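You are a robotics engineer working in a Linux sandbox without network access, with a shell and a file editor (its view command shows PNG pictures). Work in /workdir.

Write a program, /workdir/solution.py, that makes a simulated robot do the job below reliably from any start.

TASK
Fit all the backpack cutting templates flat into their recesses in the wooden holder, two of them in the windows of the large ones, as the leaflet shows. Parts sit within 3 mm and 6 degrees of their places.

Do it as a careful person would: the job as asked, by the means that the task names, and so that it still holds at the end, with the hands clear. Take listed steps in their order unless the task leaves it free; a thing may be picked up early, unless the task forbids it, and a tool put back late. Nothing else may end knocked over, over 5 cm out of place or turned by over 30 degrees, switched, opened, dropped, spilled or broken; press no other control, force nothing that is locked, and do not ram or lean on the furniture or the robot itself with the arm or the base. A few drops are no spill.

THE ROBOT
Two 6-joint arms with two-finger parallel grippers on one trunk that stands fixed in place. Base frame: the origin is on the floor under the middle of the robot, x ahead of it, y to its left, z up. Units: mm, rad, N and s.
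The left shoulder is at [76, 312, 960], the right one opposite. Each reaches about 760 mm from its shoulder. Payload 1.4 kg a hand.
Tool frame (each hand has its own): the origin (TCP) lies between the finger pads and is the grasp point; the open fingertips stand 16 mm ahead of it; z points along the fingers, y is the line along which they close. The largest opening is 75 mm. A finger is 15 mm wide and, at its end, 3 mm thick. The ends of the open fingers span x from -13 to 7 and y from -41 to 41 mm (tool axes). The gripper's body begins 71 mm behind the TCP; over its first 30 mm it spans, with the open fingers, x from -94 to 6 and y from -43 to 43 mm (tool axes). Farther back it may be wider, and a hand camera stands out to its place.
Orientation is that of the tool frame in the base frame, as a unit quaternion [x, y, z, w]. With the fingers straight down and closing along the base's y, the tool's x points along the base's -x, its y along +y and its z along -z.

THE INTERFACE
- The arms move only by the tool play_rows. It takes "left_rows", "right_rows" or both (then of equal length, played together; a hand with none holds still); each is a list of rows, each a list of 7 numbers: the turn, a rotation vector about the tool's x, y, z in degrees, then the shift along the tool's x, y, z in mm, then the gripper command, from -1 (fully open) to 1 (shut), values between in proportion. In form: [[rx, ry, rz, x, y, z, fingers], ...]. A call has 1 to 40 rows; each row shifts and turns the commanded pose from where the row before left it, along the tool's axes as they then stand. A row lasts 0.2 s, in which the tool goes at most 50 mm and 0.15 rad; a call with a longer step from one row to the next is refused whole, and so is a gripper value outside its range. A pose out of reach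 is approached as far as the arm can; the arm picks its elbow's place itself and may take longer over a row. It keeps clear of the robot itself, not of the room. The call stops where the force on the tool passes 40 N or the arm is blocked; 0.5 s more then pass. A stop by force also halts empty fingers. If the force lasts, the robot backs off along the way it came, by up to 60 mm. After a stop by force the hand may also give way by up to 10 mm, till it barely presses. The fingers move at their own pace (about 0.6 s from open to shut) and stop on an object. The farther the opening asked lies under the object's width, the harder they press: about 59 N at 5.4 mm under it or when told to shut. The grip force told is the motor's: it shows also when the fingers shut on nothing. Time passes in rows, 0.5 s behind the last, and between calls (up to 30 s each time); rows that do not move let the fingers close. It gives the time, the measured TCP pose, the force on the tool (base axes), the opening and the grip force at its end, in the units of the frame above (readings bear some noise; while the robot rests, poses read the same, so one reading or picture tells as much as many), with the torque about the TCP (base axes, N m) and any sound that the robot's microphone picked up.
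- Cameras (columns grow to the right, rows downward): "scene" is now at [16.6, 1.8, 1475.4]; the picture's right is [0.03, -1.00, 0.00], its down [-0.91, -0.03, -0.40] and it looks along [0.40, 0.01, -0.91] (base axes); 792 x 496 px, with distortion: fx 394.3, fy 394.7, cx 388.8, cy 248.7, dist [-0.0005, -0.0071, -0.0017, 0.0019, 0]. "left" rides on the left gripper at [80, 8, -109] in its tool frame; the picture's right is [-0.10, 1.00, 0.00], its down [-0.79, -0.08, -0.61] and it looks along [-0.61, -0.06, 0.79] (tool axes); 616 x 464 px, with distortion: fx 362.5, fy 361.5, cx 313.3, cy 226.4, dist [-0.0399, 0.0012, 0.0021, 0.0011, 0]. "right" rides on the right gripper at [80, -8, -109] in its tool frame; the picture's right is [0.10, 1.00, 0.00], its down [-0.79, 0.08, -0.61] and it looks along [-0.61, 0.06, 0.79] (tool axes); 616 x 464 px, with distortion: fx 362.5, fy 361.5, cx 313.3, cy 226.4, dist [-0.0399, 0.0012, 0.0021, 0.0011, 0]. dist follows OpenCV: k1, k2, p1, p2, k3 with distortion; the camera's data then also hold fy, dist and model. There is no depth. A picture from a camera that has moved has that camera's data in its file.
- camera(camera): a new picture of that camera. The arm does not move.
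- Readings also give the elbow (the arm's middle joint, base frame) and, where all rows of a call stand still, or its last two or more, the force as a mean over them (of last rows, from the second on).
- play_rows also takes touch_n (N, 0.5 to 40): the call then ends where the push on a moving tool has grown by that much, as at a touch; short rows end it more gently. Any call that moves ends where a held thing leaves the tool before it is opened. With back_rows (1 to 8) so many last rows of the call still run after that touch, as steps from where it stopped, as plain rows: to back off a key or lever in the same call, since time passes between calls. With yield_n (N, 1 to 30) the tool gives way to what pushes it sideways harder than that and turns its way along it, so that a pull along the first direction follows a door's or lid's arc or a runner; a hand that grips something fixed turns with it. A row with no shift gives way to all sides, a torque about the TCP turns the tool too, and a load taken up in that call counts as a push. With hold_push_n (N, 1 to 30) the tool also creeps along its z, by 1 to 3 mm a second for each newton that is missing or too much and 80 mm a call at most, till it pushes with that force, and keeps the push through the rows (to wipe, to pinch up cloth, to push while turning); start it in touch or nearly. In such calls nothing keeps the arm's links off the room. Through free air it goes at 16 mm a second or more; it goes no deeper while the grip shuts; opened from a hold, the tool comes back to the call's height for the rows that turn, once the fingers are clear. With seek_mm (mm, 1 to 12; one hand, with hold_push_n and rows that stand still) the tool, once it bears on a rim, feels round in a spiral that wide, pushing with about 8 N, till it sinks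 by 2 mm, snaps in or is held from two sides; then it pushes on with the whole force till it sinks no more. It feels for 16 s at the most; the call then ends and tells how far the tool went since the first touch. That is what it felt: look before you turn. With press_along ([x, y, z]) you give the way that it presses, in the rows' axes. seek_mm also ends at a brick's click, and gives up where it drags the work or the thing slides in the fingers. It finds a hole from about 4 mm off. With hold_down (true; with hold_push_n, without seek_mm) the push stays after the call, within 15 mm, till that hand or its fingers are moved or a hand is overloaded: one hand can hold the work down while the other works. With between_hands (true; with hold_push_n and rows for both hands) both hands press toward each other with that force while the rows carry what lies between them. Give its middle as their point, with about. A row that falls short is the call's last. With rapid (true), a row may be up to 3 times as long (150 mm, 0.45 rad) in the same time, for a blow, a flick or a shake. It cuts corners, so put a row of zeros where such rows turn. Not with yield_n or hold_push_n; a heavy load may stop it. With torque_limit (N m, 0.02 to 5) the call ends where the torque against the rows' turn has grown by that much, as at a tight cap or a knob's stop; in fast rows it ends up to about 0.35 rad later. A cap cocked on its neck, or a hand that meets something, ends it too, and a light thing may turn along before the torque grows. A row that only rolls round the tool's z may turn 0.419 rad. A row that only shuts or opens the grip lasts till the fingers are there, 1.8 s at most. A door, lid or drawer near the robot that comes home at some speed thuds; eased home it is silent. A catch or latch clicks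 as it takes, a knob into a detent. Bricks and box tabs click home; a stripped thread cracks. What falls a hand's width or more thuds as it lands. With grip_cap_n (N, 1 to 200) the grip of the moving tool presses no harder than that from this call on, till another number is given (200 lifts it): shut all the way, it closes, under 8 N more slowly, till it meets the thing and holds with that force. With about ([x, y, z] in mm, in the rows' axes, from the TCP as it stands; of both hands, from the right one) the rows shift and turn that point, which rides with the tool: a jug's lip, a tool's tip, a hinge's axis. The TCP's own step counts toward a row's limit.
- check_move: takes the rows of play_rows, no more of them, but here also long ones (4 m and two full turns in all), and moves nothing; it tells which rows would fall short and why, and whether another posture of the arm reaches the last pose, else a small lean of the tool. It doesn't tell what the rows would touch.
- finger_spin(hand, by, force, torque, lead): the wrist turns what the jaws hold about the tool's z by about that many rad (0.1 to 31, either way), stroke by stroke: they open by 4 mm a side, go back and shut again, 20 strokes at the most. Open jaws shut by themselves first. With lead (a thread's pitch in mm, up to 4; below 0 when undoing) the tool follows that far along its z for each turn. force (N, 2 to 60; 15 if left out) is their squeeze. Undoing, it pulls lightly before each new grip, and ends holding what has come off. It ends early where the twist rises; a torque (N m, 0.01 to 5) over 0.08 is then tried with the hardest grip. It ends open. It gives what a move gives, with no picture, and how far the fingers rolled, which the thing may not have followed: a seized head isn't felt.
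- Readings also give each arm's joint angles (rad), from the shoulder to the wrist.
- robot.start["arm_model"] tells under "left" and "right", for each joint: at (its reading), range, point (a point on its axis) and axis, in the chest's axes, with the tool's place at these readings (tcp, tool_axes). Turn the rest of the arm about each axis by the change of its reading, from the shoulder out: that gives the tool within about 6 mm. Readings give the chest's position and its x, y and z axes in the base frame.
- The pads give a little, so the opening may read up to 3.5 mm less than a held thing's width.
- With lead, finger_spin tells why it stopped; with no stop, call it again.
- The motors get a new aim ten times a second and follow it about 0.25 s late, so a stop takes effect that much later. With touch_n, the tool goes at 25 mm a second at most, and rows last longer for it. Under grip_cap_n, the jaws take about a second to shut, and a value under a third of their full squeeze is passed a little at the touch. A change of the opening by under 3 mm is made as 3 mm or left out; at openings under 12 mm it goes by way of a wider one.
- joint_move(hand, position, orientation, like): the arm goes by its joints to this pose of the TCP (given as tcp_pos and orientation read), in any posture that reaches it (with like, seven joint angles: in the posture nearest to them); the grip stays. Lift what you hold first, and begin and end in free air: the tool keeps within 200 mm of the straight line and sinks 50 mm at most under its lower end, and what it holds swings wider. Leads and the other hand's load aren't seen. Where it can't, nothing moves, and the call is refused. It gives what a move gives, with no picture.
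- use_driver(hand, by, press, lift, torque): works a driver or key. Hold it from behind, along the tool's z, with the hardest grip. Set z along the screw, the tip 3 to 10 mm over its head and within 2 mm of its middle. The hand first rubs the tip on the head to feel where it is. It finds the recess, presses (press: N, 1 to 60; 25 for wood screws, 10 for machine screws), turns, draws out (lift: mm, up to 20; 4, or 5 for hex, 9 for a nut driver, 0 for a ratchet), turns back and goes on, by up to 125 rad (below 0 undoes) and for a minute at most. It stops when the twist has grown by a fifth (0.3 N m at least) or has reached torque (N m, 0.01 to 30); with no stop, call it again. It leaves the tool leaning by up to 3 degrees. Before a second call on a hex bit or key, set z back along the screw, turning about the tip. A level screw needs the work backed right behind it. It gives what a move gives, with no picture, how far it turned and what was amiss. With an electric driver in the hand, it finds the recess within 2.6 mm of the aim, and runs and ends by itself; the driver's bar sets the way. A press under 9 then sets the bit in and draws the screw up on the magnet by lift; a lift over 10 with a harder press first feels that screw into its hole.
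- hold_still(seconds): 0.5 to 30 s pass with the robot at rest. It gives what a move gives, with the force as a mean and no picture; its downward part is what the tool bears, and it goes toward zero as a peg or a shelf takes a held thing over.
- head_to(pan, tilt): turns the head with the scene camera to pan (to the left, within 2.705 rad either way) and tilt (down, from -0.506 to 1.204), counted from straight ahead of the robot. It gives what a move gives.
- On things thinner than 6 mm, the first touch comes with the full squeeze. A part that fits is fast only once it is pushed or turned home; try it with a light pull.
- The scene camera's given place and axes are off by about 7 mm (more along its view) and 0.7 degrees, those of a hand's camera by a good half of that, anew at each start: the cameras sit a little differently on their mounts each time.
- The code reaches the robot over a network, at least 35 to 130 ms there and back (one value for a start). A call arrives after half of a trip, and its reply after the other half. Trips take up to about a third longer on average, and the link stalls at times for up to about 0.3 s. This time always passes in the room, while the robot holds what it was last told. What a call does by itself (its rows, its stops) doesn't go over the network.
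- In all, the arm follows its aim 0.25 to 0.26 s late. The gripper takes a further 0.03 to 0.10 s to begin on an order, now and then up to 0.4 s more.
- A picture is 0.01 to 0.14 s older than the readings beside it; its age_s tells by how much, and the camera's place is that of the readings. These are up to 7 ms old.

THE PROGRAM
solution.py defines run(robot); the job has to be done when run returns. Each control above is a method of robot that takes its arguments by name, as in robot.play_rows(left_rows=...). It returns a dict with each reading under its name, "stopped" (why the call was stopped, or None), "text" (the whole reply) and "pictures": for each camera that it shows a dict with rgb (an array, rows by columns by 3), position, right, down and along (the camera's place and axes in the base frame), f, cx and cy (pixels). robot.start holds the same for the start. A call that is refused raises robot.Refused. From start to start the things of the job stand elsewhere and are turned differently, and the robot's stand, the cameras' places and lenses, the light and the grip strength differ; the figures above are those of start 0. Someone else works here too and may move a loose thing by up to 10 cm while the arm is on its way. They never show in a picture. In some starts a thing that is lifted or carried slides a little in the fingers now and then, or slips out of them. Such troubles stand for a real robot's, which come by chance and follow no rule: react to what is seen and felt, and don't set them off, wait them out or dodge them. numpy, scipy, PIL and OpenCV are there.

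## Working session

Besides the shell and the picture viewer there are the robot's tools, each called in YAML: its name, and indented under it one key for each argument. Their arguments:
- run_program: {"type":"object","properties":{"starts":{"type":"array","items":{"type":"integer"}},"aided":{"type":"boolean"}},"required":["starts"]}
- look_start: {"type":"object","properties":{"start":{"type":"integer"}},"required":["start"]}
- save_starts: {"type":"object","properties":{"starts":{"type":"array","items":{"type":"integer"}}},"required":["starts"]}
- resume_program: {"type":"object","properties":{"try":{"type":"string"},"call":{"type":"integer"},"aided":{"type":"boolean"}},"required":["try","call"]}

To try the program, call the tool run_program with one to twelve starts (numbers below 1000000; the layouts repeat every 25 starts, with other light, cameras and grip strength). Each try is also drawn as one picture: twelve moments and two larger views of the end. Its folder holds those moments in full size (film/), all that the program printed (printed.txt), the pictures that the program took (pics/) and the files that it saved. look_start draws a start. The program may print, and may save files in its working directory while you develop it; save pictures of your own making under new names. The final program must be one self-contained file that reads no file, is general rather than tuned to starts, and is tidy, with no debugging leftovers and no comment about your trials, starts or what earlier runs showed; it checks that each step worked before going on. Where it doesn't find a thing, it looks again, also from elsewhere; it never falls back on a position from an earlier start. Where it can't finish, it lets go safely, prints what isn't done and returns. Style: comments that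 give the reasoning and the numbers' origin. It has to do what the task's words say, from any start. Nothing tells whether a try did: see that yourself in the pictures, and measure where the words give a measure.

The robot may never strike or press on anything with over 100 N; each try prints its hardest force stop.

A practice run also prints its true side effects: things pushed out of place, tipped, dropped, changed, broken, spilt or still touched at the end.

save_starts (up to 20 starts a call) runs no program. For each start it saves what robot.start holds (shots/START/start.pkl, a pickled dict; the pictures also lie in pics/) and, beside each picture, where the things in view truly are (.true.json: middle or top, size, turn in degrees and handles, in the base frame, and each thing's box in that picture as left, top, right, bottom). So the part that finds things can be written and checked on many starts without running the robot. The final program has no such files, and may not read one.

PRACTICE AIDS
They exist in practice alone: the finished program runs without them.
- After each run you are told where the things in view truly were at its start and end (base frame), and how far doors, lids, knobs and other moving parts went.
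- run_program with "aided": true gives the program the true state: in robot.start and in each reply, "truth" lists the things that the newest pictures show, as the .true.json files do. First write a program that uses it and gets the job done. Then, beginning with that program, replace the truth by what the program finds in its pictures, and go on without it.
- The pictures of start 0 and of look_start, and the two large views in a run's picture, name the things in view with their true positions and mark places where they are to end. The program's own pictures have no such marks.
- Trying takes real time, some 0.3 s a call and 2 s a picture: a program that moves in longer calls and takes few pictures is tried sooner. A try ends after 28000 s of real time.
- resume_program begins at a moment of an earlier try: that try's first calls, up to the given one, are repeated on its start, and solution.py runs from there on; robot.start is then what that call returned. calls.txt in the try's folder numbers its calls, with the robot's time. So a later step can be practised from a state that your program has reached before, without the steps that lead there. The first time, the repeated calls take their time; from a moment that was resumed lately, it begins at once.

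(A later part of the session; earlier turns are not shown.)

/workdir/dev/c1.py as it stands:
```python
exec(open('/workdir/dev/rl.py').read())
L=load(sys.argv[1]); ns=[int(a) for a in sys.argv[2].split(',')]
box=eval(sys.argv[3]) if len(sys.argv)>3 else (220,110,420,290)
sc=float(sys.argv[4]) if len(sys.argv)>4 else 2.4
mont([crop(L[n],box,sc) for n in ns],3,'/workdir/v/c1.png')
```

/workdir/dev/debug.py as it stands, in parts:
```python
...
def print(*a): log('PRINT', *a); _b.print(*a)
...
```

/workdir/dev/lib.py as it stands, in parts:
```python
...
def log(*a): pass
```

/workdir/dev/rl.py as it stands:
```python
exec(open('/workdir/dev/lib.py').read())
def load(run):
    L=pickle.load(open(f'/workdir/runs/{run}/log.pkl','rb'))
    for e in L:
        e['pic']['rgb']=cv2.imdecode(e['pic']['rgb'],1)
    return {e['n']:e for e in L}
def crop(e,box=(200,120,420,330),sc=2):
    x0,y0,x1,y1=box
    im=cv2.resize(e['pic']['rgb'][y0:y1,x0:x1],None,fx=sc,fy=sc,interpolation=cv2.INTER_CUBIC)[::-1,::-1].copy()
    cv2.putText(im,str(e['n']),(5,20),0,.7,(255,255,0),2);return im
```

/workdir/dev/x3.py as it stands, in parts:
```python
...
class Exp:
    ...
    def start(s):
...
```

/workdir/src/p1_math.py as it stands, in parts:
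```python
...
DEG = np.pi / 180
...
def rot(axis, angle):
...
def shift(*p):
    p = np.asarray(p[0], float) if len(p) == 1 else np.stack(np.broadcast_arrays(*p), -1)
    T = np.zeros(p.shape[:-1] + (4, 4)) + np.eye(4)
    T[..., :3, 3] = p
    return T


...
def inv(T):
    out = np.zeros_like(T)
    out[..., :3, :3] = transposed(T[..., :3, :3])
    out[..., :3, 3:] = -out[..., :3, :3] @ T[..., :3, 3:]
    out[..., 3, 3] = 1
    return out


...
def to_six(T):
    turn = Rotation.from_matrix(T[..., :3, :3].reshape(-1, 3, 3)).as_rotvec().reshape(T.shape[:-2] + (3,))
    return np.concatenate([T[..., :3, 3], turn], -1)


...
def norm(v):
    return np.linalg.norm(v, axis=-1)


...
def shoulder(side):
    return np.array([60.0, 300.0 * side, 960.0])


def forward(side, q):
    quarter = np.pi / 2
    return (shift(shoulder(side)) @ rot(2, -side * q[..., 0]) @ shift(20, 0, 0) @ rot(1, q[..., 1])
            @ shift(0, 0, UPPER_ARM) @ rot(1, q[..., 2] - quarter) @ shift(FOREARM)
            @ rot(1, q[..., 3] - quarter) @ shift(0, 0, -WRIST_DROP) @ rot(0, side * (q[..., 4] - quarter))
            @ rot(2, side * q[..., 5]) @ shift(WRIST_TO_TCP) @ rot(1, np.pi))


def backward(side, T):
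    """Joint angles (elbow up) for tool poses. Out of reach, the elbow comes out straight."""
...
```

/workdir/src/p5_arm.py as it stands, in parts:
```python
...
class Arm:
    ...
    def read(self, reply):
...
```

run_program:
  starts: [4,9,15,19]
  aided: true

```text
start 4: the program crashed; ended at 10 s after 7 calls; force stops 0; side effects: none; picture: runs/015_start4/film.png
truly, at the start (base frame, mm): back panel template middle [564.0, 142.0, 780.0], turned 90.0 degrees; front panel template middle [564.0, -322.0, 780.0], turned -96.0 degrees; left gusset template middle [569.0, -408.0, 780.0], turned 90.0 degrees; right gusset template middle [637.0, 243.0, 777.0], turned 49.0 degrees; left strap template middle [549.0, 371.0, 762.0], turned 44.0 degrees; right strap template middle [557.0, -502.0, 776.0], turned 29.0 degrees; bag floor template middle [455.0, 228.0, 780.0], turned -115.0 degrees; side pocket template middle [390.0, -198.0, 769.0], turned -90.0 degrees; handle template middle [456.0, 155.0, 780.0], turned -10.0 degrees; front pocket template middle [433.0, -310.0, 780.0], turned -64.0 degrees; lash patch template middle [432.0, -519.0, 760.0], turned -159.0 degrees
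truly, at the end (base frame, mm): back panel template middle [564.0, 142.0, 780.0], turned 90.0 degrees; front panel template middle [564.0, -322.0, 780.0], turned -96.0 degrees; left gusset template middle [569.0, -408.0, 780.0], turned 90.0 degrees; right gusset template middle [637.0, 243.0, 777.0], turned 49.0 degrees; left strap template middle [549.0, 371.0, 762.0], turned 44.0 degrees; right strap template middle [557.0, -502.0, 776.0], turned 29.0 degrees; bag floor template middle [455.0, 228.0, 780.0], turned -115.0 degrees; side pocket template middle [390.0, -198.0, 769.0], turned -90.0 degrees; handle template middle [456.0, 155.0, 780.0], turned -10.0 degrees; front pocket template middle [433.0, -310.0, 780.0], turned -64.0 degrees; lash patch template middle [432.0, -519.0, 760.0], turned -159.0 degrees; small card sheet middle [857.0, 345.0, 750.0], its own corners [[725.0, 470.0, 750.0], [784.0, 179.0, 750.0], [990.0, 221.0, 751.0], [931.0, 512.0, 750.0]], 100% lying open; narrow cloth offcut middle [815.0, 171.0, 751.0], its own corners [[745.0, 225.0, 751.0], [799.0, 122.0, 752.0], [882.0, 151.0, 750.0], [884.0, 205.0, 762.0]], 100% lying open; large card sheet middle [1020.0, 354.0, 786.0], its own corners [[836.0, 502.0, 751.0], [861.0, 200.0, 755.0], [1236.0, 221.0, 807.0], [1150.0, 519.0, 802.0]], 100% lying open; template holder middle [532.0, -90.0, 777.0], turned -90.0 degrees; grey project board middle [518.0, -90.0, 759.0], turned -90.0 degrees
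Traceback (most recent call last):
  File "solution.py", line 174, in run
    r=play(paths,kind,goals)
  File "solution.py", line 152, in play
    r=robot.play_rows(**rows);log.append((tag,paths,goals,{k:v for k,v in r.items() if k!='pictures'}));return r
Refused: row 1 steps farther than a row can; nothing moved

start 9: the program crashed; ended at 70 s after 45 calls; force stops 0; side effects: none; picture: runs/015_start9/film.png
truly, at the start (base frame, mm): back panel template middle [614.0, 142.0, 780.0], turned 90.0 degrees; front panel template middle [614.0, -322.0, 780.0], turned -96.0 degrees; left gusset template middle [460.0, -407.0, 780.0], turned -3.0 degrees; right gusset template middle [617.0, 228.0, 780.0], turned -85.0 degrees; left strap template middle [487.0, 349.0, 771.0], turned 161.0 degrees; right strap template middle [630.0, -481.0, 780.0], turned 24.0 degrees; bag floor template middle [500.0, 245.0, 780.0], turned 90.0 degrees; side pocket template middle [446.0, -199.0, 773.0], turned -61.0 degrees; handle template middle [435.0, 149.0, 765.0], turned 109.0 degrees; front pocket template middle [524.0, -360.0, 780.0], turned -85.0 degrees; lash patch template middle [442.0, -478.0, 767.0], turned -57.0 degrees
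truly, at the end (base frame, mm): back panel template middle [614.0, 142.0, 780.0], turned 90.0 degrees; front panel template middle [614.0, -322.0, 780.0], turned -96.0 degrees; left gusset template middle [460.0, -407.0, 780.0], turned -3.0 degrees; right gusset template middle [617.0, 228.0, 780.0], turned -85.0 degrees; left strap template middle [487.0, 349.0, 771.0], turned 161.0 degrees; right strap template middle [630.0, -481.0, 780.0], turned 24.0 degrees; bag floor template middle [500.0, 245.0, 780.0], turned 90.0 degrees; side pocket template middle [446.0, -199.0, 773.0], turned -61.0 degrees; handle template middle [435.0, 149.0, 765.0], turned 109.0 degrees; front pocket template middle [524.0, -360.0, 780.0], turned -85.0 degrees; lash patch template middle [442.0, -478.0, 767.0], turned -57.0 degrees; slanted cloth offcut middle [939.0, -423.0, 751.0], its own corners [[932.0, -356.0, 753.0], [906.0, -461.0, 753.0], [1006.0, -464.0, 752.0], [972.0, -382.0, 750.0]], 100% lying open; leaflet middle [781.0, -125.0, 883.0], turned -90.0 degrees; template holder middle [582.0, -90.0, 777.0], turned -90.0 degrees; grey project board middle [568.0, -90.0, 759.0], turned -90.0 degrees; peeled tape liner middle [981.0, -272.0, 752.0], its own corners [[979.0, -220.0, 753.0], [977.0, -323.0, 751.0], [984.0, -323.0, 753.0], [985.0, -220.0, 755.0]], 100% lying open
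Traceback (most recent call last):
  File "solution.py", line 174, in run
    r=play(paths,kind,goals)
  File "solution.py", line 152, in play
    r=robot.play_rows(**rows);log.append((tag,paths,goals,{k:v for k,v in r.items() if k!='pictures'}));return r
Refused: row 1 steps farther than a row can; nothing moved

start 15: the program crashed; ended at 34 s after 23 calls; force stops 0; side effects: none; picture: runs/015_start15/film.png
truly, at the start (base frame, mm): back panel template middle [514.0, 142.0, 780.0], turned 90.0 degrees; front panel template middle [514.0, -322.0, 780.0], turned -96.0 degrees; left gusset template middle [519.0, -408.0, 780.0], turned 90.0 degrees; right gusset template middle [335.0, 27.0, 762.0], turned 174.0 degrees; left strap template middle [599.0, 332.0, 762.0], turned -103.0 degrees; right strap template middle [513.0, -485.0, 780.0], turned -69.0 degrees; bag floor template middle [400.0, 245.0, 780.0], turned 90.0 degrees; side pocket template middle [400.0, -315.0, 780.0], turned 0.0 degrees; handle template middle [388.0, 157.0, 780.0], turned -140.0 degrees; front pocket template middle [400.0, -390.0, 780.0], turned 180.0 degrees; lash patch template middle [409.0, -489.0, 780.0], turned 177.0 degrees
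truly, at the end (base frame, mm): back panel template middle [514.0, 142.0, 780.0], turned 90.0 degrees; front panel template middle [514.0, -322.0, 780.0], turned -96.0 degrees; left gusset template middle [519.0, -408.0, 780.0], turned 90.0 degrees; right gusset template middle [335.0, 27.0, 762.0], turned 174.0 degrees; left strap template middle [599.0, 332.0, 762.0], turned -103.0 degrees; right strap template middle [513.0, -485.0, 780.0], turned -69.0 degrees; bag floor template middle [400.0, 245.0, 780.0], turned 90.0 degrees; side pocket template middle [400.0, -315.0, 780.0], turned 0.0 degrees; handle template middle [388.0, 157.0, 780.0], turned -140.0 degrees; front pocket template middle [400.0, -390.0, 780.0], turned 180.0 degrees; lash patch template middle [409.0, -489.0, 780.0], turned 177.0 degrees; small card sheet middle [807.0, 345.0, 750.0], its own corners [[675.0, 470.0, 750.0], [734.0, 179.0, 750.0], [940.0, 221.0, 751.0], [881.0, 512.0, 750.0]], 100% lying open; slanted cloth offcut middle [839.0, -423.0, 751.0], its own corners [[832.0, -356.0, 753.0], [806.0, -461.0, 753.0], [906.0, -464.0, 752.0], [872.0, -382.0, 750.0]], 100% lying open; narrow cloth offcut middle [765.0, 171.0, 751.0], its own corners [[695.0, 225.0, 751.0], [749.0, 122.0, 752.0], [832.0, 151.0, 750.0], [834.0, 205.0, 762.0]], 100% lying open; large card sheet middle [970.0, 354.0, 786.0], its own corners [[786.0, 502.0, 751.0], [811.0, 200.0, 755.0], [1186.0, 221.0, 807.0], [1100.0, 519.0, 802.0]], 100% lying open; leaflet middle [681.0, -125.0, 883.0], turned -90.0 degrees
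Traceback (most recent call last):
  File "solution.py", line 174, in run
    r=play(paths,kind,goals)
  File "solution.py", line 152, in play
    r=robot.play_rows(**rows);log.append((tag,paths,goals,{k:v for k,v in r.items() if k!='pictures'}));return r
Refused: row 1 steps farther than a row can; nothing moved

start 19: the program ran to its end; ended at 122 s after 76 calls; force stops 0; side effects: none; picture: runs/015_start19/film.png
truly, at the start (base frame, mm): back panel template middle [514.0, 292.0, 780.0], turned 90.0 degrees; front panel template middle [514.0, -172.0, 780.0], turned -96.0 degrees; left gusset template middle [519.0, -258.0, 780.0], turned 90.0 degrees; right gusset template middle [517.0, 378.0, 780.0], turned -85.0 degrees; left strap template middle [409.0, 496.0, 762.0], turned -126.0 degrees; right strap template middle [515.0, -318.0, 780.0], turned 90.0 degrees; bag floor template middle [395.0, 380.0, 780.0], turned 141.0 degrees; side pocket template middle [400.0, -165.0, 780.0], turned 0.0 degrees; handle template middle [406.0, 305.0, 780.0], turned -10.0 degrees; front pocket template middle [414.0, -226.0, 780.0], turned 170.0 degrees; lash patch template middle [416.0, -366.0, 760.0], turned -168.0 degrees; template holder middle [482.0, 60.0, 777.0], turned -90.0 degrees; grey project board middle [468.0, 60.0, 759.0], turned -90.0 degrees; leaflet middle [681.0, 25.0, 883.0], turned -90.0 degrees
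truly, at the end (base frame, mm): back panel template middle [514.0, 292.0, 780.0], turned 90.0 degrees; front panel template middle [514.0, -172.0, 780.0], turned -96.0 degrees; left gusset template middle [519.0, -258.0, 780.0], turned 90.0 degrees; right gusset template middle [517.0, 378.0, 780.0], turned -85.0 degrees; left strap template middle [409.0, 496.0, 762.0], turned -126.0 degrees; right strap template middle [515.0, -318.0, 780.0], turned 90.0 degrees; bag floor template middle [395.0, 380.0, 780.0], turned 141.0 degrees; side pocket template middle [400.0, -165.0, 780.0], turned 0.0 degrees; handle template middle [406.0, 305.0, 780.0], turned -10.0 degrees; front pocket template middle [414.0, -226.0, 780.0], turned 170.0 degrees; lash patch template middle [416.0, -366.0, 760.0], turned -168.0 degrees; slanted cloth offcut middle [839.0, -273.0, 751.0], its own corners [[832.0, -206.0, 753.0], [806.0, -311.0, 753.0], [906.0, -314.0, 752.0], [872.0, -232.0, 750.0]], 100% lying open; small card sheet middle [807.0, 495.0, 750.0], its own corners [[675.0, 620.0, 750.0], [734.0, 329.0, 750.0], [940.0, 371.0, 751.0], [881.0, 662.0, 750.0]], 100% lying open; narrow cloth offcut middle [765.0, 321.0, 751.0], its own corners [[695.0, 375.0, 751.0], [749.0, 272.0, 752.0], [832.0, 301.0, 750.0], [834.0, 355.0, 762.0]], 100% lying open; frayed cloth sliver middle [810.0, 368.0, 756.0], its own corners [[797.0, 381.0, 751.0], [816.0, 349.0, 761.0], [818.0, 355.0, 761.0], [806.0, 379.0, 754.0]], 100% lying open; template holder middle [482.0, 60.0, 777.0], turned -90.0 degrees
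real 109.80190062522888
```

```bash
cd /workdir; export OMP_NUM_THREADS=1 OPENBLAS_NUM_THREADS=1; cat > dev/j3.py <<'E'
exec(open('/workdir/dev/lib.py').read())
for f in sorted(glob.glob(f'/workdir/runs/{sys.argv[1]}*/log.pkl')):
  L=pickle.load(open(f,'rb'));n=len(L)//2
  for blk in (L[:n],L[n:]):
    for h,s in (('left',1),('right',-1)):
        print(f.split('/')[-2],h,np.round(blk[0][1][h][-1]/DEG))
        E={}
        for tag,paths,goals,r in blk:
            G=goals[h];R=rot(2,-s*paths[h][-1][0])[:3,:3]
            j=np.delete(r[h+'_joint angles'],2)
            E.setdefault(tag,[]).append(np.r_[(r[h+'_tcp_pos']-G[:3,3])@R,(j-backward(s,G))/DEG])
        for k,v in E.items():
            v=np.array(v);print('   %-9s mean'%k,np.round(v.mean(0),2),' sd',np.round(v.std(0,ddof=1),2))
E
python dev/j3.py 015
```

```text
015_start19 left [-20.  58.  46.  57. 100.  40.]
   fast      mean [-1.83 -0.41 -1.81  0.02  0.08  0.17  0.22 -0.01  0.06]  sd [0.63 0.46 1.75 0.05 0.23 0.19 0.21 0.15 0.09]
   straight  mean [ 0.05 -0.89 -0.27  0.07 -0.13  0.32 -0.26 -0.    0.03]  sd [1.28 0.77 2.5  0.1  0.06 0.44 0.28 0.01 0.07]
   slow      mean [-2.05 -0.64 -2.25  0.04  0.26 -0.07  0.42 -0.05  0.08]  sd [0.4  0.67 1.29 0.07 0.21 0.68 0.58 0.13 0.05]
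   brisk     mean [-1.98  0.29 -2.62 -0.02 -0.14  0.84 -0.29  0.    0.01]  sd [1.03 0.92 3.83 0.12 0.45 0.52 0.3  0.18 0.09]
   shoulder  mean [-0.03  0.21  0.73 -0.03 -0.1   0.1  -0.05 -0.02 -0.03]  sd [0.94 0.18 2.24 0.03 0.27 0.17 0.15 0.04 0.04]
   wrist     mean [-1.79 -0.09 -2.16  0.03  0.02  0.34  0.06  0.05  0.04]  sd [0.64 0.79 1.59 0.09 0.11 0.33 0.22 0.16 0.14]
015_start19 right [-20.  32. 100.  55.  76.  95.]
   fast      mean [-1.67 -0.45 -0.73 -0.1   0.01  0.21  0.16 -0.06  0.1 ]  sd [1.06 0.79 0.58 0.16 0.24 0.36 0.28 0.13 0.25]
   straight  mean [-0.72  0.38 -0.42  0.04  0.13 -0.02  0.15 -0.01 -0.01]  sd [0.81 0.53 0.7  0.11 0.3  0.34 0.35 0.03 0.11]
   slow      mean [-0.66 -0.34 -0.68 -0.1   0.18 -0.04  0.18 -0.07  0.1 ]  sd [0.68 0.53 0.73 0.04 0.16 0.27 0.18 0.14 0.12]
   brisk     mean [ 0.24 -1.38  0.6  -0.21  0.15 -0.31  0.44 -0.02 -0.08]  sd [1.39 0.68 0.53 0.15 0.29 0.47 0.23 0.1  0.07]
   shoulder  mean [-0.41 -0.48 -0.46 -0.11  0.06  0.05  0.05 -0.04 -0.  ]  sd [0.4  0.46 0.52 0.08 0.09 0.11 0.15 0.06 0.04]
   wrist     mean [-0.72 -0.75  0.4  -0.12 -0.03 -0.04  0.29 -0.   -0.02]  sd [0.57 0.6  0.32 0.08 0.04 0.09 0.18 0.16 0.08]
015_start19 left [-20.  29. 103.  36.  95. -85.]
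   fast      mean [-1.21  0.18 -1.78 -0.07  0.1   0.2  -0.06 -0.12 -0.06]  sd [0.65 0.97 0.72 0.18 0.13 0.32 0.28 0.11 0.28]
   straight  mean [-0.3  -0.39 -0.4   0.03  0.13 -0.15  0.22  0.    0.04]  sd [0.34 0.5  0.59 0.1  0.12 0.23 0.35 0.01 0.06]
   slow      mean [-1.19  0.23 -2.21 -0.08  0.19  0.28 -0.19 -0.08 -0.06]  sd [1.01 0.62 1.06 0.09 0.05 0.25 0.21 0.09 0.13]
   brisk     mean [-0.08 -0.05 -0.66  0.01  0.13 -0.04 -0.01 -0.01 -0.02]  sd [0.96 1.19 2.23 0.23 0.33 0.51 0.56 0.17 0.27]
   shoulder  mean [-0.31  0.2  -1.41 -0.03  0.17  0.06 -0.09 -0.04 -0.07]  sd [0.6  0.64 0.84 0.07 0.1  0.09 0.08 0.05 0.06]
   wrist     mean [-0.4   0.92 -0.02 -0.14  0.   -0.04  0.11 -0.04 -0.05]  sd [0.7  0.25 0.69 0.08 0.08 0.12 0.14 0.1  0.18]
015_start19 right [-20.  62.  41.  53.  89. -27.]
   fast      mean [-1.37 -0.76 -1.49 -0.1   0.17 -0.09  0.3  -0.11 -0.03]  sd [0.55 0.65 0.99 0.09 0.33 0.52 0.48 0.2  0.17]
   straight  mean [ 0.44  0.55  1.53  0.06 -0.21  0.09 -0.1   0.05 -0.  ]  sd [1.14 0.61 1.63 0.09 0.29 0.78 0.6  0.16 0.08]
   slow      mean [-1.74 -0.56 -1.85 -0.1   0.33 -0.28  0.56 -0.13  0.06]  sd [0.74 0.94 2.19 0.14 0.41 0.74 0.53 0.22 0.1 ]
   brisk     mean [-1.82 -2.02 -3.   -0.21  0.22  0.14  0.19  0.02  0.1 ]  sd [1.21 0.36 1.37 0.1  0.33 0.64 0.28 0.24 0.14]
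   shoulder  mean [-0.35 -0.58 -0.46 -0.11  0.06 -0.01  0.06 -0.09 -0.06]  sd [0.72 0.45 1.38 0.08 0.2  0.37 0.18 0.09 0.06]
   wrist     mean [-0.61 -0.17 -1.   -0.05  0.03  0.06  0.04 -0.09  0.04]  sd [0.45 0.46 1.14 0.03 0.18 0.42 0.25 0.12 0.09]
```

```bash
cd /workdir; export OMP_NUM_THREADS=1 OPENBLAS_NUM_THREADS=1; grep -E "p(4[4-9]|5[0-9]|8[89]|9[0-4])\]" runs/014_start19/out.txt | grep -v "holder" | cut -c1-200; python dev/c1.py 014_start19 47,50,51,52,56,57,91,92,94
```

```text
[119 334s p44]   held [0.18, 0.56] [ 3.   -3.18 -0.66  2.77  2.37 -2.45] 25.9
[124 343s p44] pick lash patch left 1.0 pitch 0 12.0 0
[128 357s p45]   again 0.48 [ 4.23  2.45 -1.7   0.01 -0.07  4.24] 0.48 [ 4.25  2.41 -1.79  0.04 -0.18  4.69]
[132 368s p45]   grip [ 0.46 -0.16  0.04 -0.03 -0.21  0.01] 11.6
[134 370s p46]   held [0.56, 0.58] [-0.05 -0.33  0.68  0.09 -0.06  0.63] 11.4
[136 375s p47]   held [0.64, 0.66] [ 0.07  1.    1.28  1.32 -0.03 -0.35] 11.4
[136 375s p47]   host 0.59 [ 0.28 -0.26  0.   -0.01  0.01 -0.29]
[141 381s p48]   held [0.7, 0.7] [ 0.02  0.11  0.41 -0.19  0.05 -0.02] 11.4
[141 381s p48]   host 0.59 [ 0.28 -0.14  0.1  -0.    0.02 -0.28]
[141 381s p48]   ready [ 1.59  0.4   7.91 -0.12 -0.19  0.07] 1.7
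[146 388s p49]   held [0.71, 0.71] [0.16 0.07 0.09 0.13 0.01 0.1 ] 11.4
[146 388s p49]   host 0.58 [ 0.28 -0.15  0.1   0.    0.02 -0.27]
[146 388s p49]   ready [-0.23  0.99 10.48  0.06  0.05  0.06] 1.0
[151 394s p50]   held [0.69, 0.69] [-0.18 -0.06  0.03 -0.25  0.08 -0.04] 11.4
[151 394s p50]   host 0.57 [ 0.28 -0.11  0.1  -0.01  0.01 -0.28]
[151 394s p50]   ready [ 1.61 -0.16  6.72 -0.28 -0.28 -0.08] 1.6
[153 396s p51]   held [0.47, 0.43] [-0.58 -1.67  1.26  0.17 -0.05  0.32] 11.4
[153 396s p51]   host 0.59 [ 0.11 -0.15  0.12 -0.    0.02 -0.02]
[153 396s p51]   down [ 0.41 -1.6   2.44  1.01 -0.19  0.03] 1.91
[154 414s p51]   seek 
[155 414s p52]   held [0.46, 0.54] [ 0.05  0.09  0.14  0.1  -0.06 -0.12] 11.4
[155 414s p52]   host 0.72 [0.31 0.62 0.1  0.   0.01 0.23]
[155 414s p52]   down [-0.01 -1.    3.32  4.09  3.31 -0.65] 2.18
[158 417s p53]   held [0.45, 0.51] [-0.11  0.27  0.19  0.22 -0.05  0.06] 11.4
[158 417s p53]   host 0.65 [0.08 0.36 0.11 0.02 0.02 0.45]
[163 423s p54]   held [0.7, 0.7] [ 0.8   1.06 -1.77 -0.52 -0.03 -0.22] 11.4
[163 423s p54]   host 0.71 [0.12 0.66 0.07 0.01 0.01 0.32]
[163 423s p54]   ready [ 0.92  1.15  7.77 -0.4   0.14 -0.02] 1.5
[168 429s p55]   held [0.71, 0.71] [ 0.06  0.24  0.15  0.11 -0.04  0.04] 11.4
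[168 429s p55]   host 0.72 [0.12 0.64 0.07 0.01 0.03 0.3 ]
[168 429s p55]   ready [ 1.16  0.8   9.35  0.15 -0.36 -0.02] 1.4
[173 435s p56]   held [0.69, 0.69] [-0.15 -0.02  0.04 -0.13  0.06 -0.15] 11.4
[173 435s p56]   host 0.7 [0.11 0.65 0.05 0.01 0.02 0.32]
[173 435s p56]   ready [ 1.68 -0.53  6.48 -0.2  -0.13 -0.18] 1.8
[175 438s p57]   held [0.46, 0.43] [-0.57 -1.89  1.07 -0.17 -0.02  0.73] 11.4
[175 438s p57]   host 0.7 [0.08 0.68 0.06 0.   0.03 0.35]
[175 438s p57]   down [ 0.18 -1.52  2.62 -0.07 -0.14  0.73] 2.16
[176 455s p57]   seek 
[177 455s p58]   held [0.46, 0.48] [-0.11  0.27  0.14  0.36 -0.03 -0.43] 11.4
[177 455s p58]   host 0.74 [-0.02  0.71  0.08  0.01  0.01 -0.06]
[177 455s p58]   down [-0.34 -0.71  2.84  3.56  1.89  0.39] 1.83
[180 458s p59]   held [0.45, 0.51] [ 0.08  0.    0.09  0.18 -0.06 -0.06] 11.4
[180 458s p59]   host 0.74 [-0.01  0.7   0.1   0.01 -0.01 -0.04]
[290 676s p88]   held [0.63, 0.64] [ 0.83  1.53 -0.9   0.76 -0.03 -0.46] 11.4
[295 684s p88] pick lash patch left 1.0 pitch 0 12.0 0
[297 689s p89]   again 0.4 [ 0.51 -1.93  0.27  0.05  0.04  0.54] 0.38 [ 0.41 -1.91  0.11 -0.05  0.02  0.51]
[300 698s p89]   grip [-0.04 -0.74  0.72  0.03  0.1   0.04] 11.2
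[302 700s p90]   held [0.61, 0.61] [ 0.5  -0.05 -0.25  0.02 -0.37 -0.1 ] 11.2
[304 706s p91]   held [0.65, 0.67] [ 0.57 -0.05  0.58 -0.19 -1.13  0.11] 11.2
[304 706s p91]   host 0.59 [ 0.19 -0.43  0.08 -0.    0.01  0.31]
[309 712s p92]   held [0.71, 0.71] [-0.26 -0.06 -0.12  0.01  0.2   0.24] 11.2
[309 712s p92]   host 0.7 [ 0.04 -0.39  0.13 -0.    0.02  0.49]
[309 712s p92]   ready [ 0.18 -0.76  6.59 -0.14  0.23 -0.05] 0.8
[311 715s p93]   held [0.44, 0.42] [-1.64  0.65  1.29  0.03 -0.11  0.3 ] 11.2
[311 715s p93]   host 0.71 [ 0.02 -0.37  0.15  0.01  0.01  0.49]
[311 715s p93]   down [-1.38 -0.34  2.22  0.04 -0.26  0.25] 1.66
[312 733s p93]   seek 
[313 733s p94]   held [0.44, 0.53] [-0.08 -0.33 -1.69  0.88  5.84 -0.27] 11.3
[313 733s p94]   host 0.73 [ 0.36  0.58  0.1   0.   -0.    0.23]
[313 733s p94]   down [-0.92 -0.12  1.06  5.29  1.47  0.62] 0.59
```

View /workdir/v/c1.png

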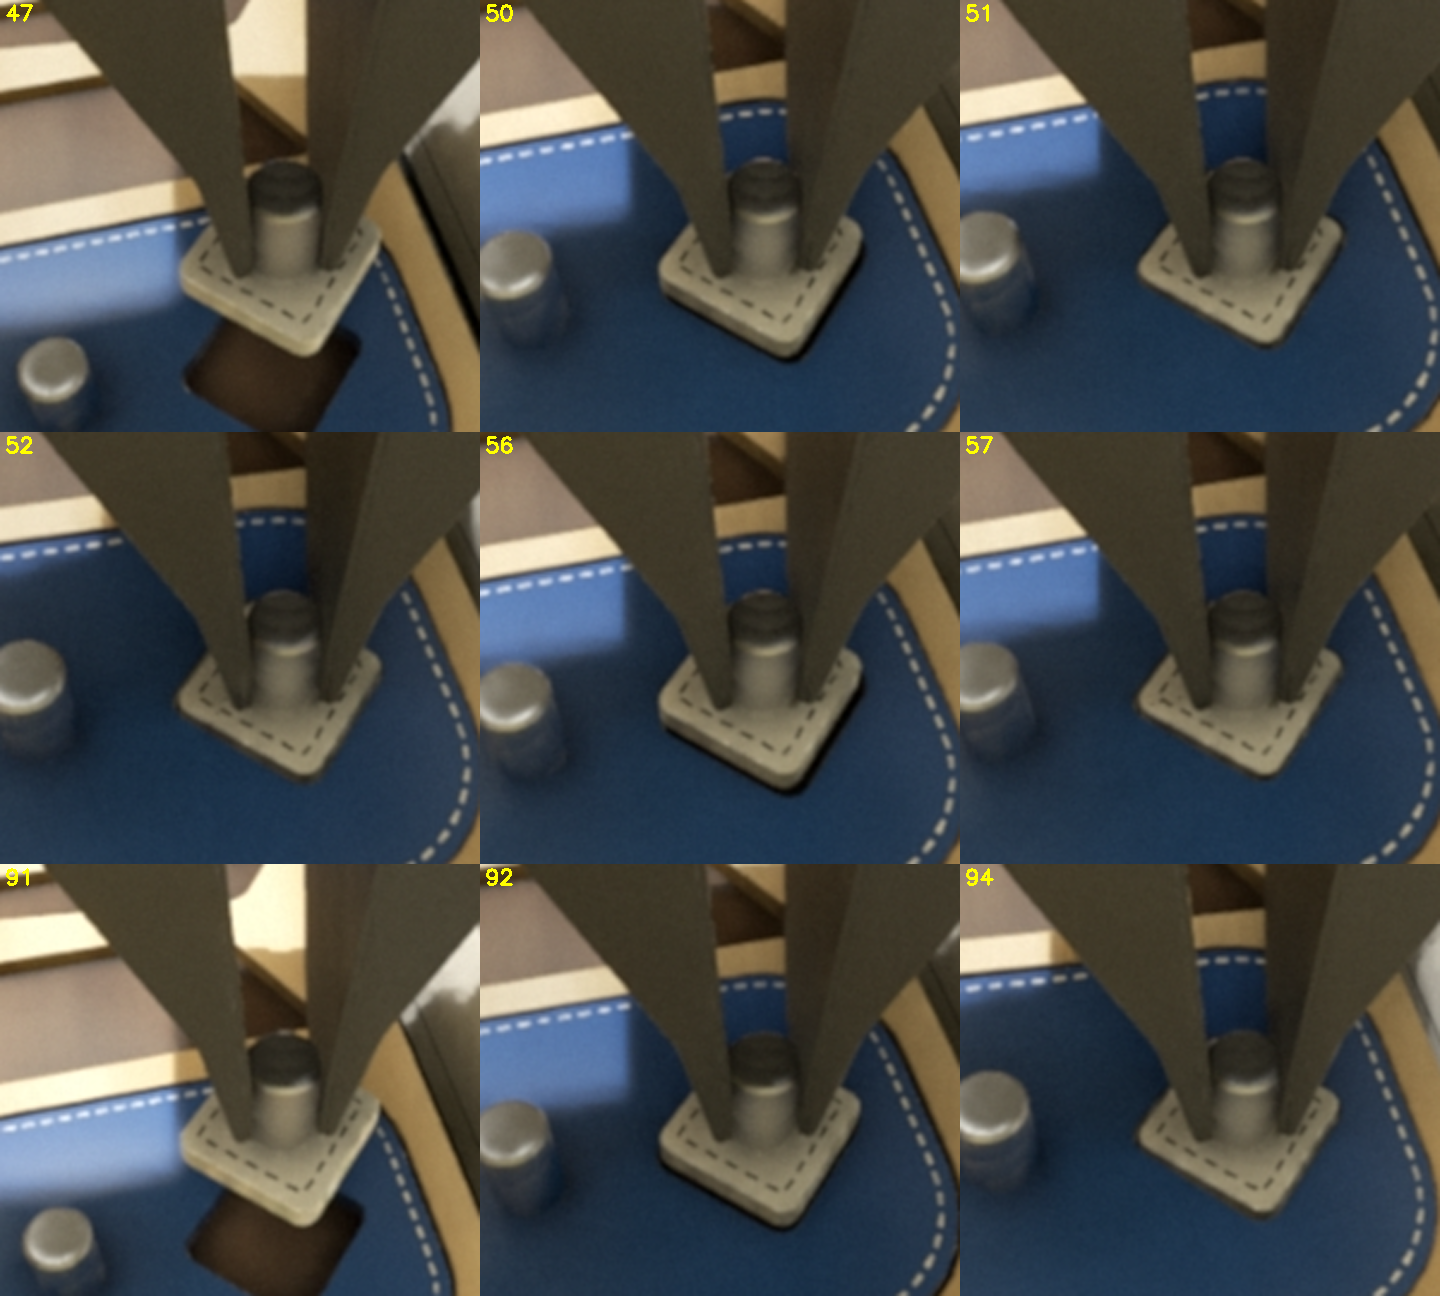

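```bash
cd /workdir; cat > dev/x4.py <<'E'

import pickle,time
def run(robot):
    log=[];t0=time.time()
    rng=np.random.default_rng(int(abs(robot.start['left_tcp_pos'][0])*10))
    S={'left':1,'right':-1};cmd={};last={}
    DB=np.array([0.2,0.75,0.55,0.3,0.4,0.35])*DEG
    def play(paths,tag,goals):
        rows={}
        for h,s in S.items():
            rows[h+'_rows']=[];last[h]=paths[h][-1]
            for q in paths[h]:
                T=forward(s,q);e=to_six(inv(cmd[h])@T);cmd[h]=T;rows[h+'_rows'].append([*(e[3:]/DEG).tolist(),*e[:3].tolist(),-1])
        r=robot.play_rows(**rows);log.append((tag,paths,goals,{k:v for k,v in r.items() if k!='pictures'}));return r
    for block in range(3):
        T0={}
        for h,s in S.items():
            elbow,pitch=((rng.uniform(36,46),rng.uniform(15,32)) if (s>0)==(block%2==0) else (rng.uniform(50,105),rng.uniform(-8,25)))
            q=np.array([-20,0,elbow,0,90+rng.uniform(-15,15),rng.uniform(-100,100)])*DEG
            qs=np.tile(q,(400,1));qs[:,1]=np.linspace(10,80,400)*DEG;qs[:,3]=np.pi-pitch*DEG-qs[:,1]-qs[:,2]
            T=forward(s,qs);T=T[np.abs(T[:,2,3]-850).argmin()];T0[h]=T
            robot.joint_move(hand=h,position=T[:3,3].tolist(),orientation=Rotation.from_matrix(T[:3,:3]).as_quat().tolist());cmd[h]=T;last[h]=backward(s,T)
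        for trial in range(30):
            kind='ABCDE'[trial%5]
            paths={};goals={}
            for h,s in S.items():
                G=shift(rng.uniform(-1.5,1.5,3))@T0[h];goals[h]=G;q=backward(s,G)
                per=1/norm((G[:3,3]-shoulder(s))[:2]);e2=np.eye(6)[1]
                sg=np.array([1,1,1,-1,1,1]) if kind!='D' else np.array([1,1,-1,1,1,1])
                more,ws={'A':(.5,[1,1,.6,.25,0]),'B':(1.5,[1,1,.7,.45,.2,0]),'C':(1.2,[1,1,.55,.3,.16,.08,.03,0]),'D':(1.2,[1,1,.55,.3,.16,.08,.03,0]),'E':(1.5,[1,1,0,0])}[kind]
                extra=(2*DB+more*DEG*np.array([.5,1,1,1,1,1]))*(1-e2)
                up=q+sg*DB-e2*(2*DB[1]+(12+(8 if kind=='D' else 0))*per)
                p=[(last[h]+up-sg*extra)/2]+[up-sg*extra*w for w in ws]
                p+=[up+(q+sg*DB-up)*k for k in (.35,.6,.8,1)]
                paths[h]=np.array(p)
            play(paths,kind,goals)
    pickle.dump(log,open('log.pkl','wb'));print('real',time.time()-t0)
E
cat src/p1_math.py dev/x4.py > solution.py
cat > dev/j3.py <<'E'
exec(open('/workdir/dev/lib.py').read())
A={}
for f in sorted(glob.glob(f'/workdir/runs/{sys.argv[1]}*/log.pkl')):
  L=pickle.load(open(f,'rb'));n=len(L)//3
  for blk in (L[:n],L[n:2*n],L[2*n:]):
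    for h,s in (('left',1),('right',-1)):
        q0=blk[0][1][h][-1];o=f.split('/')[-2][4:]+' '+h[0]+' %3.0f '%(q0[2]/DEG)
        E={}
        for tag,paths,goals,r in blk:
            G=goals[h];R=rot(2,-s*paths[h][-1][0])[:3,:3]
            j=np.delete(r[h+'_joint angles'],2);e=(r[h+'_tcp_pos']-G[:3,3])@R;p=(G[:3,3]-shoulder(s))@R
            e[0]+=e[2]*p[2]/(p[0]-20)
            yaw=to_six(forward(s,j)@inv(G))[5]/DEG
            E.setdefault(tag,[]).append(np.r_[e,yaw,(j-backward(s,G))/DEG])
        for k,v in E.items():
            v=np.array(v);o+=' | %s %4.1f %4.1f ±%.1f %.1f'%(k,*v.mean(0)[:2],*v.std(0,ddof=1)[:2]);A.setdefault((k,q0[2]<48*DEG),[]).append((v.mean(0),v.var(0,ddof=1)))
        print(o)
for k,v in sorted(A.items()):
    v=np.array(v);print(k,'mean',v[:,0].mean(0).round(2),'\n     between',v[:,0].std(0).round(2),'\n     within ',np.sqrt(v[:,1].mean(0)).round(2))
E
```

```text
(no output)
```

run_program:
  starts: [4,9,15,19]
  aided: true

```text
start 4: the program ran to its end; ended at 266 s after 96 calls; force stops 0; side effects: none; picture: runs/016_start4/film.png
truly, at the start (base frame, mm): back panel template middle [564.0, 142.0, 780.0], turned 90.0 degrees; front panel template middle [564.0, -322.0, 780.0], turned -96.0 degrees; left gusset template middle [569.0, -408.0, 780.0], turned 90.0 degrees; right gusset template middle [637.0, 243.0, 777.0], turned 49.0 degrees; left strap template middle [549.0, 371.0, 762.0], turned 44.0 degrees; right strap template middle [557.0, -502.0, 776.0], turned 29.0 degrees; bag floor template middle [455.0, 228.0, 780.0], turned -115.0 degrees; side pocket template middle [390.0, -198.0, 769.0], turned -90.0 degrees; handle template middle [456.0, 155.0, 780.0], turned -10.0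 degrees; front pocket template middle [433.0, -310.0, 780.0], turned -64.0 degrees; lash patch template middle [432.0, -519.0, 760.0], turned -159.0 degrees
truly, at the end (base frame, mm): back panel template middle [564.0, 142.0, 780.0], turned 90.0 degrees; front panel template middle [564.0, -322.0, 780.0], turned -96.0 degrees; left gusset template middle [569.0, -408.0, 780.0], turned 90.0 degrees; right gusset template middle [637.0, 243.0, 777.0], turned 49.0 degrees; left strap template middle [549.0, 371.0, 762.0], turned 44.0 degrees; right strap template middle [557.0, -502.0, 776.0], turned 29.0 degrees; bag floor template middle [455.0, 228.0, 780.0], turned -115.0 degrees; side pocket template middle [390.0, -198.0, 769.0], turned -90.0 degrees; handle template middle [456.0, 155.0, 780.0], turned -10.0 degrees; front pocket template middle [433.0, -310.0, 780.0], turned -64.0 degrees; lash patch template middle [432.0, -519.0, 760.0], turned -159.0 degrees; small card sheet middle [857.0, 345.0, 750.0], its own corners [[725.0, 470.0, 750.0], [784.0, 179.0, 750.0], [990.0, 221.0, 751.0], [931.0, 512.0, 750.0]], 100% lying open; narrow cloth offcut middle [815.0, 171.0, 751.0], its own corners [[745.0, 225.0, 751.0], [799.0, 122.0, 752.0], [882.0, 151.0, 750.0], [884.0, 205.0, 762.0]], 100% lying open; slanted cloth offcut middle [889.0, -423.0, 751.0], its own corners [[882.0, -356.0, 753.0], [856.0, -461.0, 753.0], [956.0, -464.0, 752.0], [922.0, -382.0, 750.0]], 100% lying open; leaflet middle [731.0, -125.0, 883.0], turned -90.0 degrees; template holder middle [532.0, -90.0, 777.0], turned -90.0 degrees
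real 236.88522052764893

start 9: the program ran to its end; ended at 265 s after 96 calls; force stops 0; side effects: none; picture: runs/016_start9/film.png
truly, at the start (base frame, mm): back panel template middle [614.0, 142.0, 780.0], turned 90.0 degrees; front panel template middle [614.0, -322.0, 780.0], turned -96.0 degrees; left gusset template middle [460.0, -407.0, 780.0], turned -3.0 degrees; right gusset template middle [617.0, 228.0, 780.0], turned -85.0 degrees; left strap template middle [487.0, 349.0, 771.0], turned 161.0 degrees; right strap template middle [630.0, -481.0, 780.0], turned 24.0 degrees; bag floor template middle [500.0, 245.0, 780.0], turned 90.0 degrees; side pocket template middle [446.0, -199.0, 773.0], turned -61.0 degrees; handle template middle [435.0, 149.0, 765.0], turned 109.0 degrees; front pocket template middle [524.0, -360.0, 780.0], turned -85.0 degrees; lash patch template middle [442.0, -478.0, 767.0], turned -57.0 degrees
truly, at the end (base frame, mm): back panel template middle [614.0, 142.0, 780.0], turned 90.0 degrees; front panel template middle [614.0, -322.0, 780.0], turned -96.0 degrees; left gusset template middle [460.0, -407.0, 780.0], turned -3.0 degrees; right gusset template middle [617.0, 228.0, 780.0], turned -85.0 degrees; left strap template middle [487.0, 349.0, 771.0], turned 161.0 degrees; right strap template middle [630.0, -481.0, 780.0], turned 24.0 degrees; bag floor template middle [500.0, 245.0, 780.0], turned 90.0 degrees; side pocket template middle [446.0, -199.0, 773.0], turned -61.0 degrees; handle template middle [435.0, 149.0, 765.0], turned 109.0 degrees; front pocket template middle [524.0, -360.0, 780.0], turned -85.0 degrees; lash patch template middle [442.0, -478.0, 767.0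], turned -57.0 degrees; small card sheet middle [907.0, 345.0, 750.0], its own corners [[775.0, 470.0, 750.0], [834.0, 179.0, 750.0], [1040.0, 221.0, 751.0], [981.0, 512.0, 750.0]], 100% lying open; grey project board middle [568.0, -90.0, 759.0], turned -90.0 degrees; template holder middle [582.0, -90.0, 777.0], turned -90.0 degrees; narrow cloth offcut middle [865.0, 171.0, 751.0], its own corners [[795.0, 225.0, 751.0], [849.0, 122.0, 752.0], [932.0, 151.0, 750.0], [934.0, 205.0, 762.0]], 100% lying open
real 234.3670744895935

start 15: the program ran to its end; ended at 263 s after 96 calls; force stops 0; side effects: none; picture: runs/016_start15/film.png
truly, at the start (base frame, mm): back panel template middle [514.0, 142.0, 780.0], turned 90.0 degrees; front panel template middle [514.0, -322.0, 780.0], turned -96.0 degrees; left gusset template middle [519.0, -408.0, 780.0], turned 90.0 degrees; right gusset template middle [335.0, 27.0, 762.0], turned 174.0 degrees; left strap template middle [599.0, 332.0, 762.0], turned -103.0 degrees; right strap template middle [513.0, -485.0, 780.0], turned -69.0 degrees; bag floor template middle [400.0, 245.0, 780.0], turned 90.0 degrees; side pocket template middle [400.0, -315.0, 780.0], turned 0.0 degrees; handle template middle [388.0, 157.0, 780.0], turned -140.0 degrees; front pocket template middle [400.0, -390.0, 780.0], turned 180.0 degrees; lash patch template middle [409.0, -489.0, 780.0], turned 177.0 degrees
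truly, at the end (base frame, mm): back panel template middle [514.0, 142.0, 780.0], turned 90.0 degrees; front panel template middle [514.0, -322.0, 780.0], turned -96.0 degrees; left gusset template middle [519.0, -408.0, 780.0], turned 90.0 degrees; right gusset template middle [335.0, 27.0, 762.0], turned 174.0 degrees; left strap template middle [599.0, 332.0, 762.0], turned -103.0 degrees; right strap template middle [513.0, -485.0, 780.0], turned -69.0 degrees; bag floor template middle [400.0, 245.0, 780.0], turned 90.0 degrees; side pocket template middle [400.0, -315.0, 780.0], turned 0.0 degrees; handle template middle [388.0, 157.0, 780.0], turned -140.0 degrees; front pocket template middle [400.0, -390.0, 780.0], turned 180.0 degrees; lash patch template middle [409.0, -489.0, 780.0], turned 177.0 degrees; small card sheet middle [807.0, 345.0, 750.0], its own corners [[675.0, 470.0, 750.0], [734.0, 179.0, 750.0], [940.0, 221.0, 751.0], [881.0, 512.0, 750.0]], 100% lying open; template holder middle [482.0, -90.0, 777.0], turned -90.0 degrees; grey project board middle [468.0, -90.0, 759.0], turned -90.0 degrees; narrow cloth offcut middle [765.0, 171.0, 751.0], its own corners [[695.0, 225.0, 751.0], [749.0, 122.0, 752.0], [832.0, 151.0, 750.0], [834.0, 205.0, 762.0]], 100% lying open; leaflet middle [681.0, -125.0, 883.0], turned -90.0 degrees
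real 247.3044638633728

start 19: the program ran to its end; ended at 269 s after 96 calls; force stops 0; side effects: none; picture: runs/016_start19/film.png
truly, at the start (base frame, mm): back panel template middle [514.0, 292.0, 780.0], turned 90.0 degrees; front panel template middle [514.0, -172.0, 780.0], turned -96.0 degrees; left gusset template middle [519.0, -258.0, 780.0], turned 90.0 degrees; right gusset template middle [517.0, 378.0, 780.0], turned -85.0 degrees; left strap template middle [409.0, 496.0, 762.0], turned -126.0 degrees; right strap template middle [515.0, -318.0, 780.0], turned 90.0 degrees; bag floor template middle [395.0, 380.0, 780.0], turned 141.0 degrees; side pocket template middle [400.0, -165.0, 780.0], turned 0.0 degrees; handle template middle [406.0, 305.0, 780.0], turned -10.0 degrees; front pocket template middle [414.0, -226.0, 780.0], turned 170.0 degrees; lash patch template middle [416.0, -366.0, 760.0], turned -168.0 degrees; template holder middle [482.0, 60.0, 777.0], turned -90.0 degrees; grey project board middle [468.0, 60.0, 759.0], turned -90.0 degrees; leaflet middle [681.0, 25.0, 883.0], turned -90.0 degrees
truly, at the end (base frame, mm): back panel template middle [514.0, 292.0, 780.0], turned 90.0 degrees; front panel template middle [514.0, -172.0, 780.0], turned -96.0 degrees; left gusset template middle [519.0, -258.0, 780.0], turned 90.0 degrees; right gusset template middle [517.0, 378.0, 780.0], turned -85.0 degrees; left strap template middle [409.0, 496.0, 762.0], turned -126.0 degrees; right strap template middle [515.0, -318.0, 780.0], turned 90.0 degrees; bag floor template middle [395.0, 380.0, 780.0], turned 141.0 degrees; side pocket template middle [400.0, -165.0, 780.0], turned 0.0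 degrees; handle template middle [406.0, 305.0, 780.0], turned -10.0 degrees; front pocket template middle [414.0, -226.0, 780.0], turned 170.0 degrees; lash patch template middle [416.0, -366.0, 760.0], turned -168.0 degrees; small card sheet middle [807.0, 495.0, 750.0], its own corners [[675.0, 620.0, 750.0], [734.0, 329.0, 750.0], [940.0, 371.0, 751.0], [881.0, 662.0, 750.0]], 100% lying open; frayed cloth sliver middle [810.0, 368.0, 756.0], its own corners [[797.0, 381.0, 751.0], [816.0, 349.0, 761.0], [818.0, 355.0, 761.0], [806.0, 379.0, 754.0]], 100% lying open; narrow cloth offcut middle [765.0, 321.0, 751.0], its own corners [[695.0, 375.0, 751.0], [749.0, 272.0, 752.0], [832.0, 301.0, 750.0], [834.0, 355.0, 762.0]], 100% lying open; large cloth offcut middle [865.0, 273.0, 754.0], its own corners [[819.0, 354.0, 761.0], [780.0, 249.0, 753.0], [933.0, 163.0, 752.0], [942.0, 310.0, 751.0]], 100% lying open; large card sheet middle [971.0, 504.0, 786.0], its own corners [[786.0, 652.0, 751.0], [811.0, 350.0, 755.0], [1186.0, 371.0, 807.0], [1100.0, 669.0, 802.0]], 100% lying open
real 255.8137867450714
```

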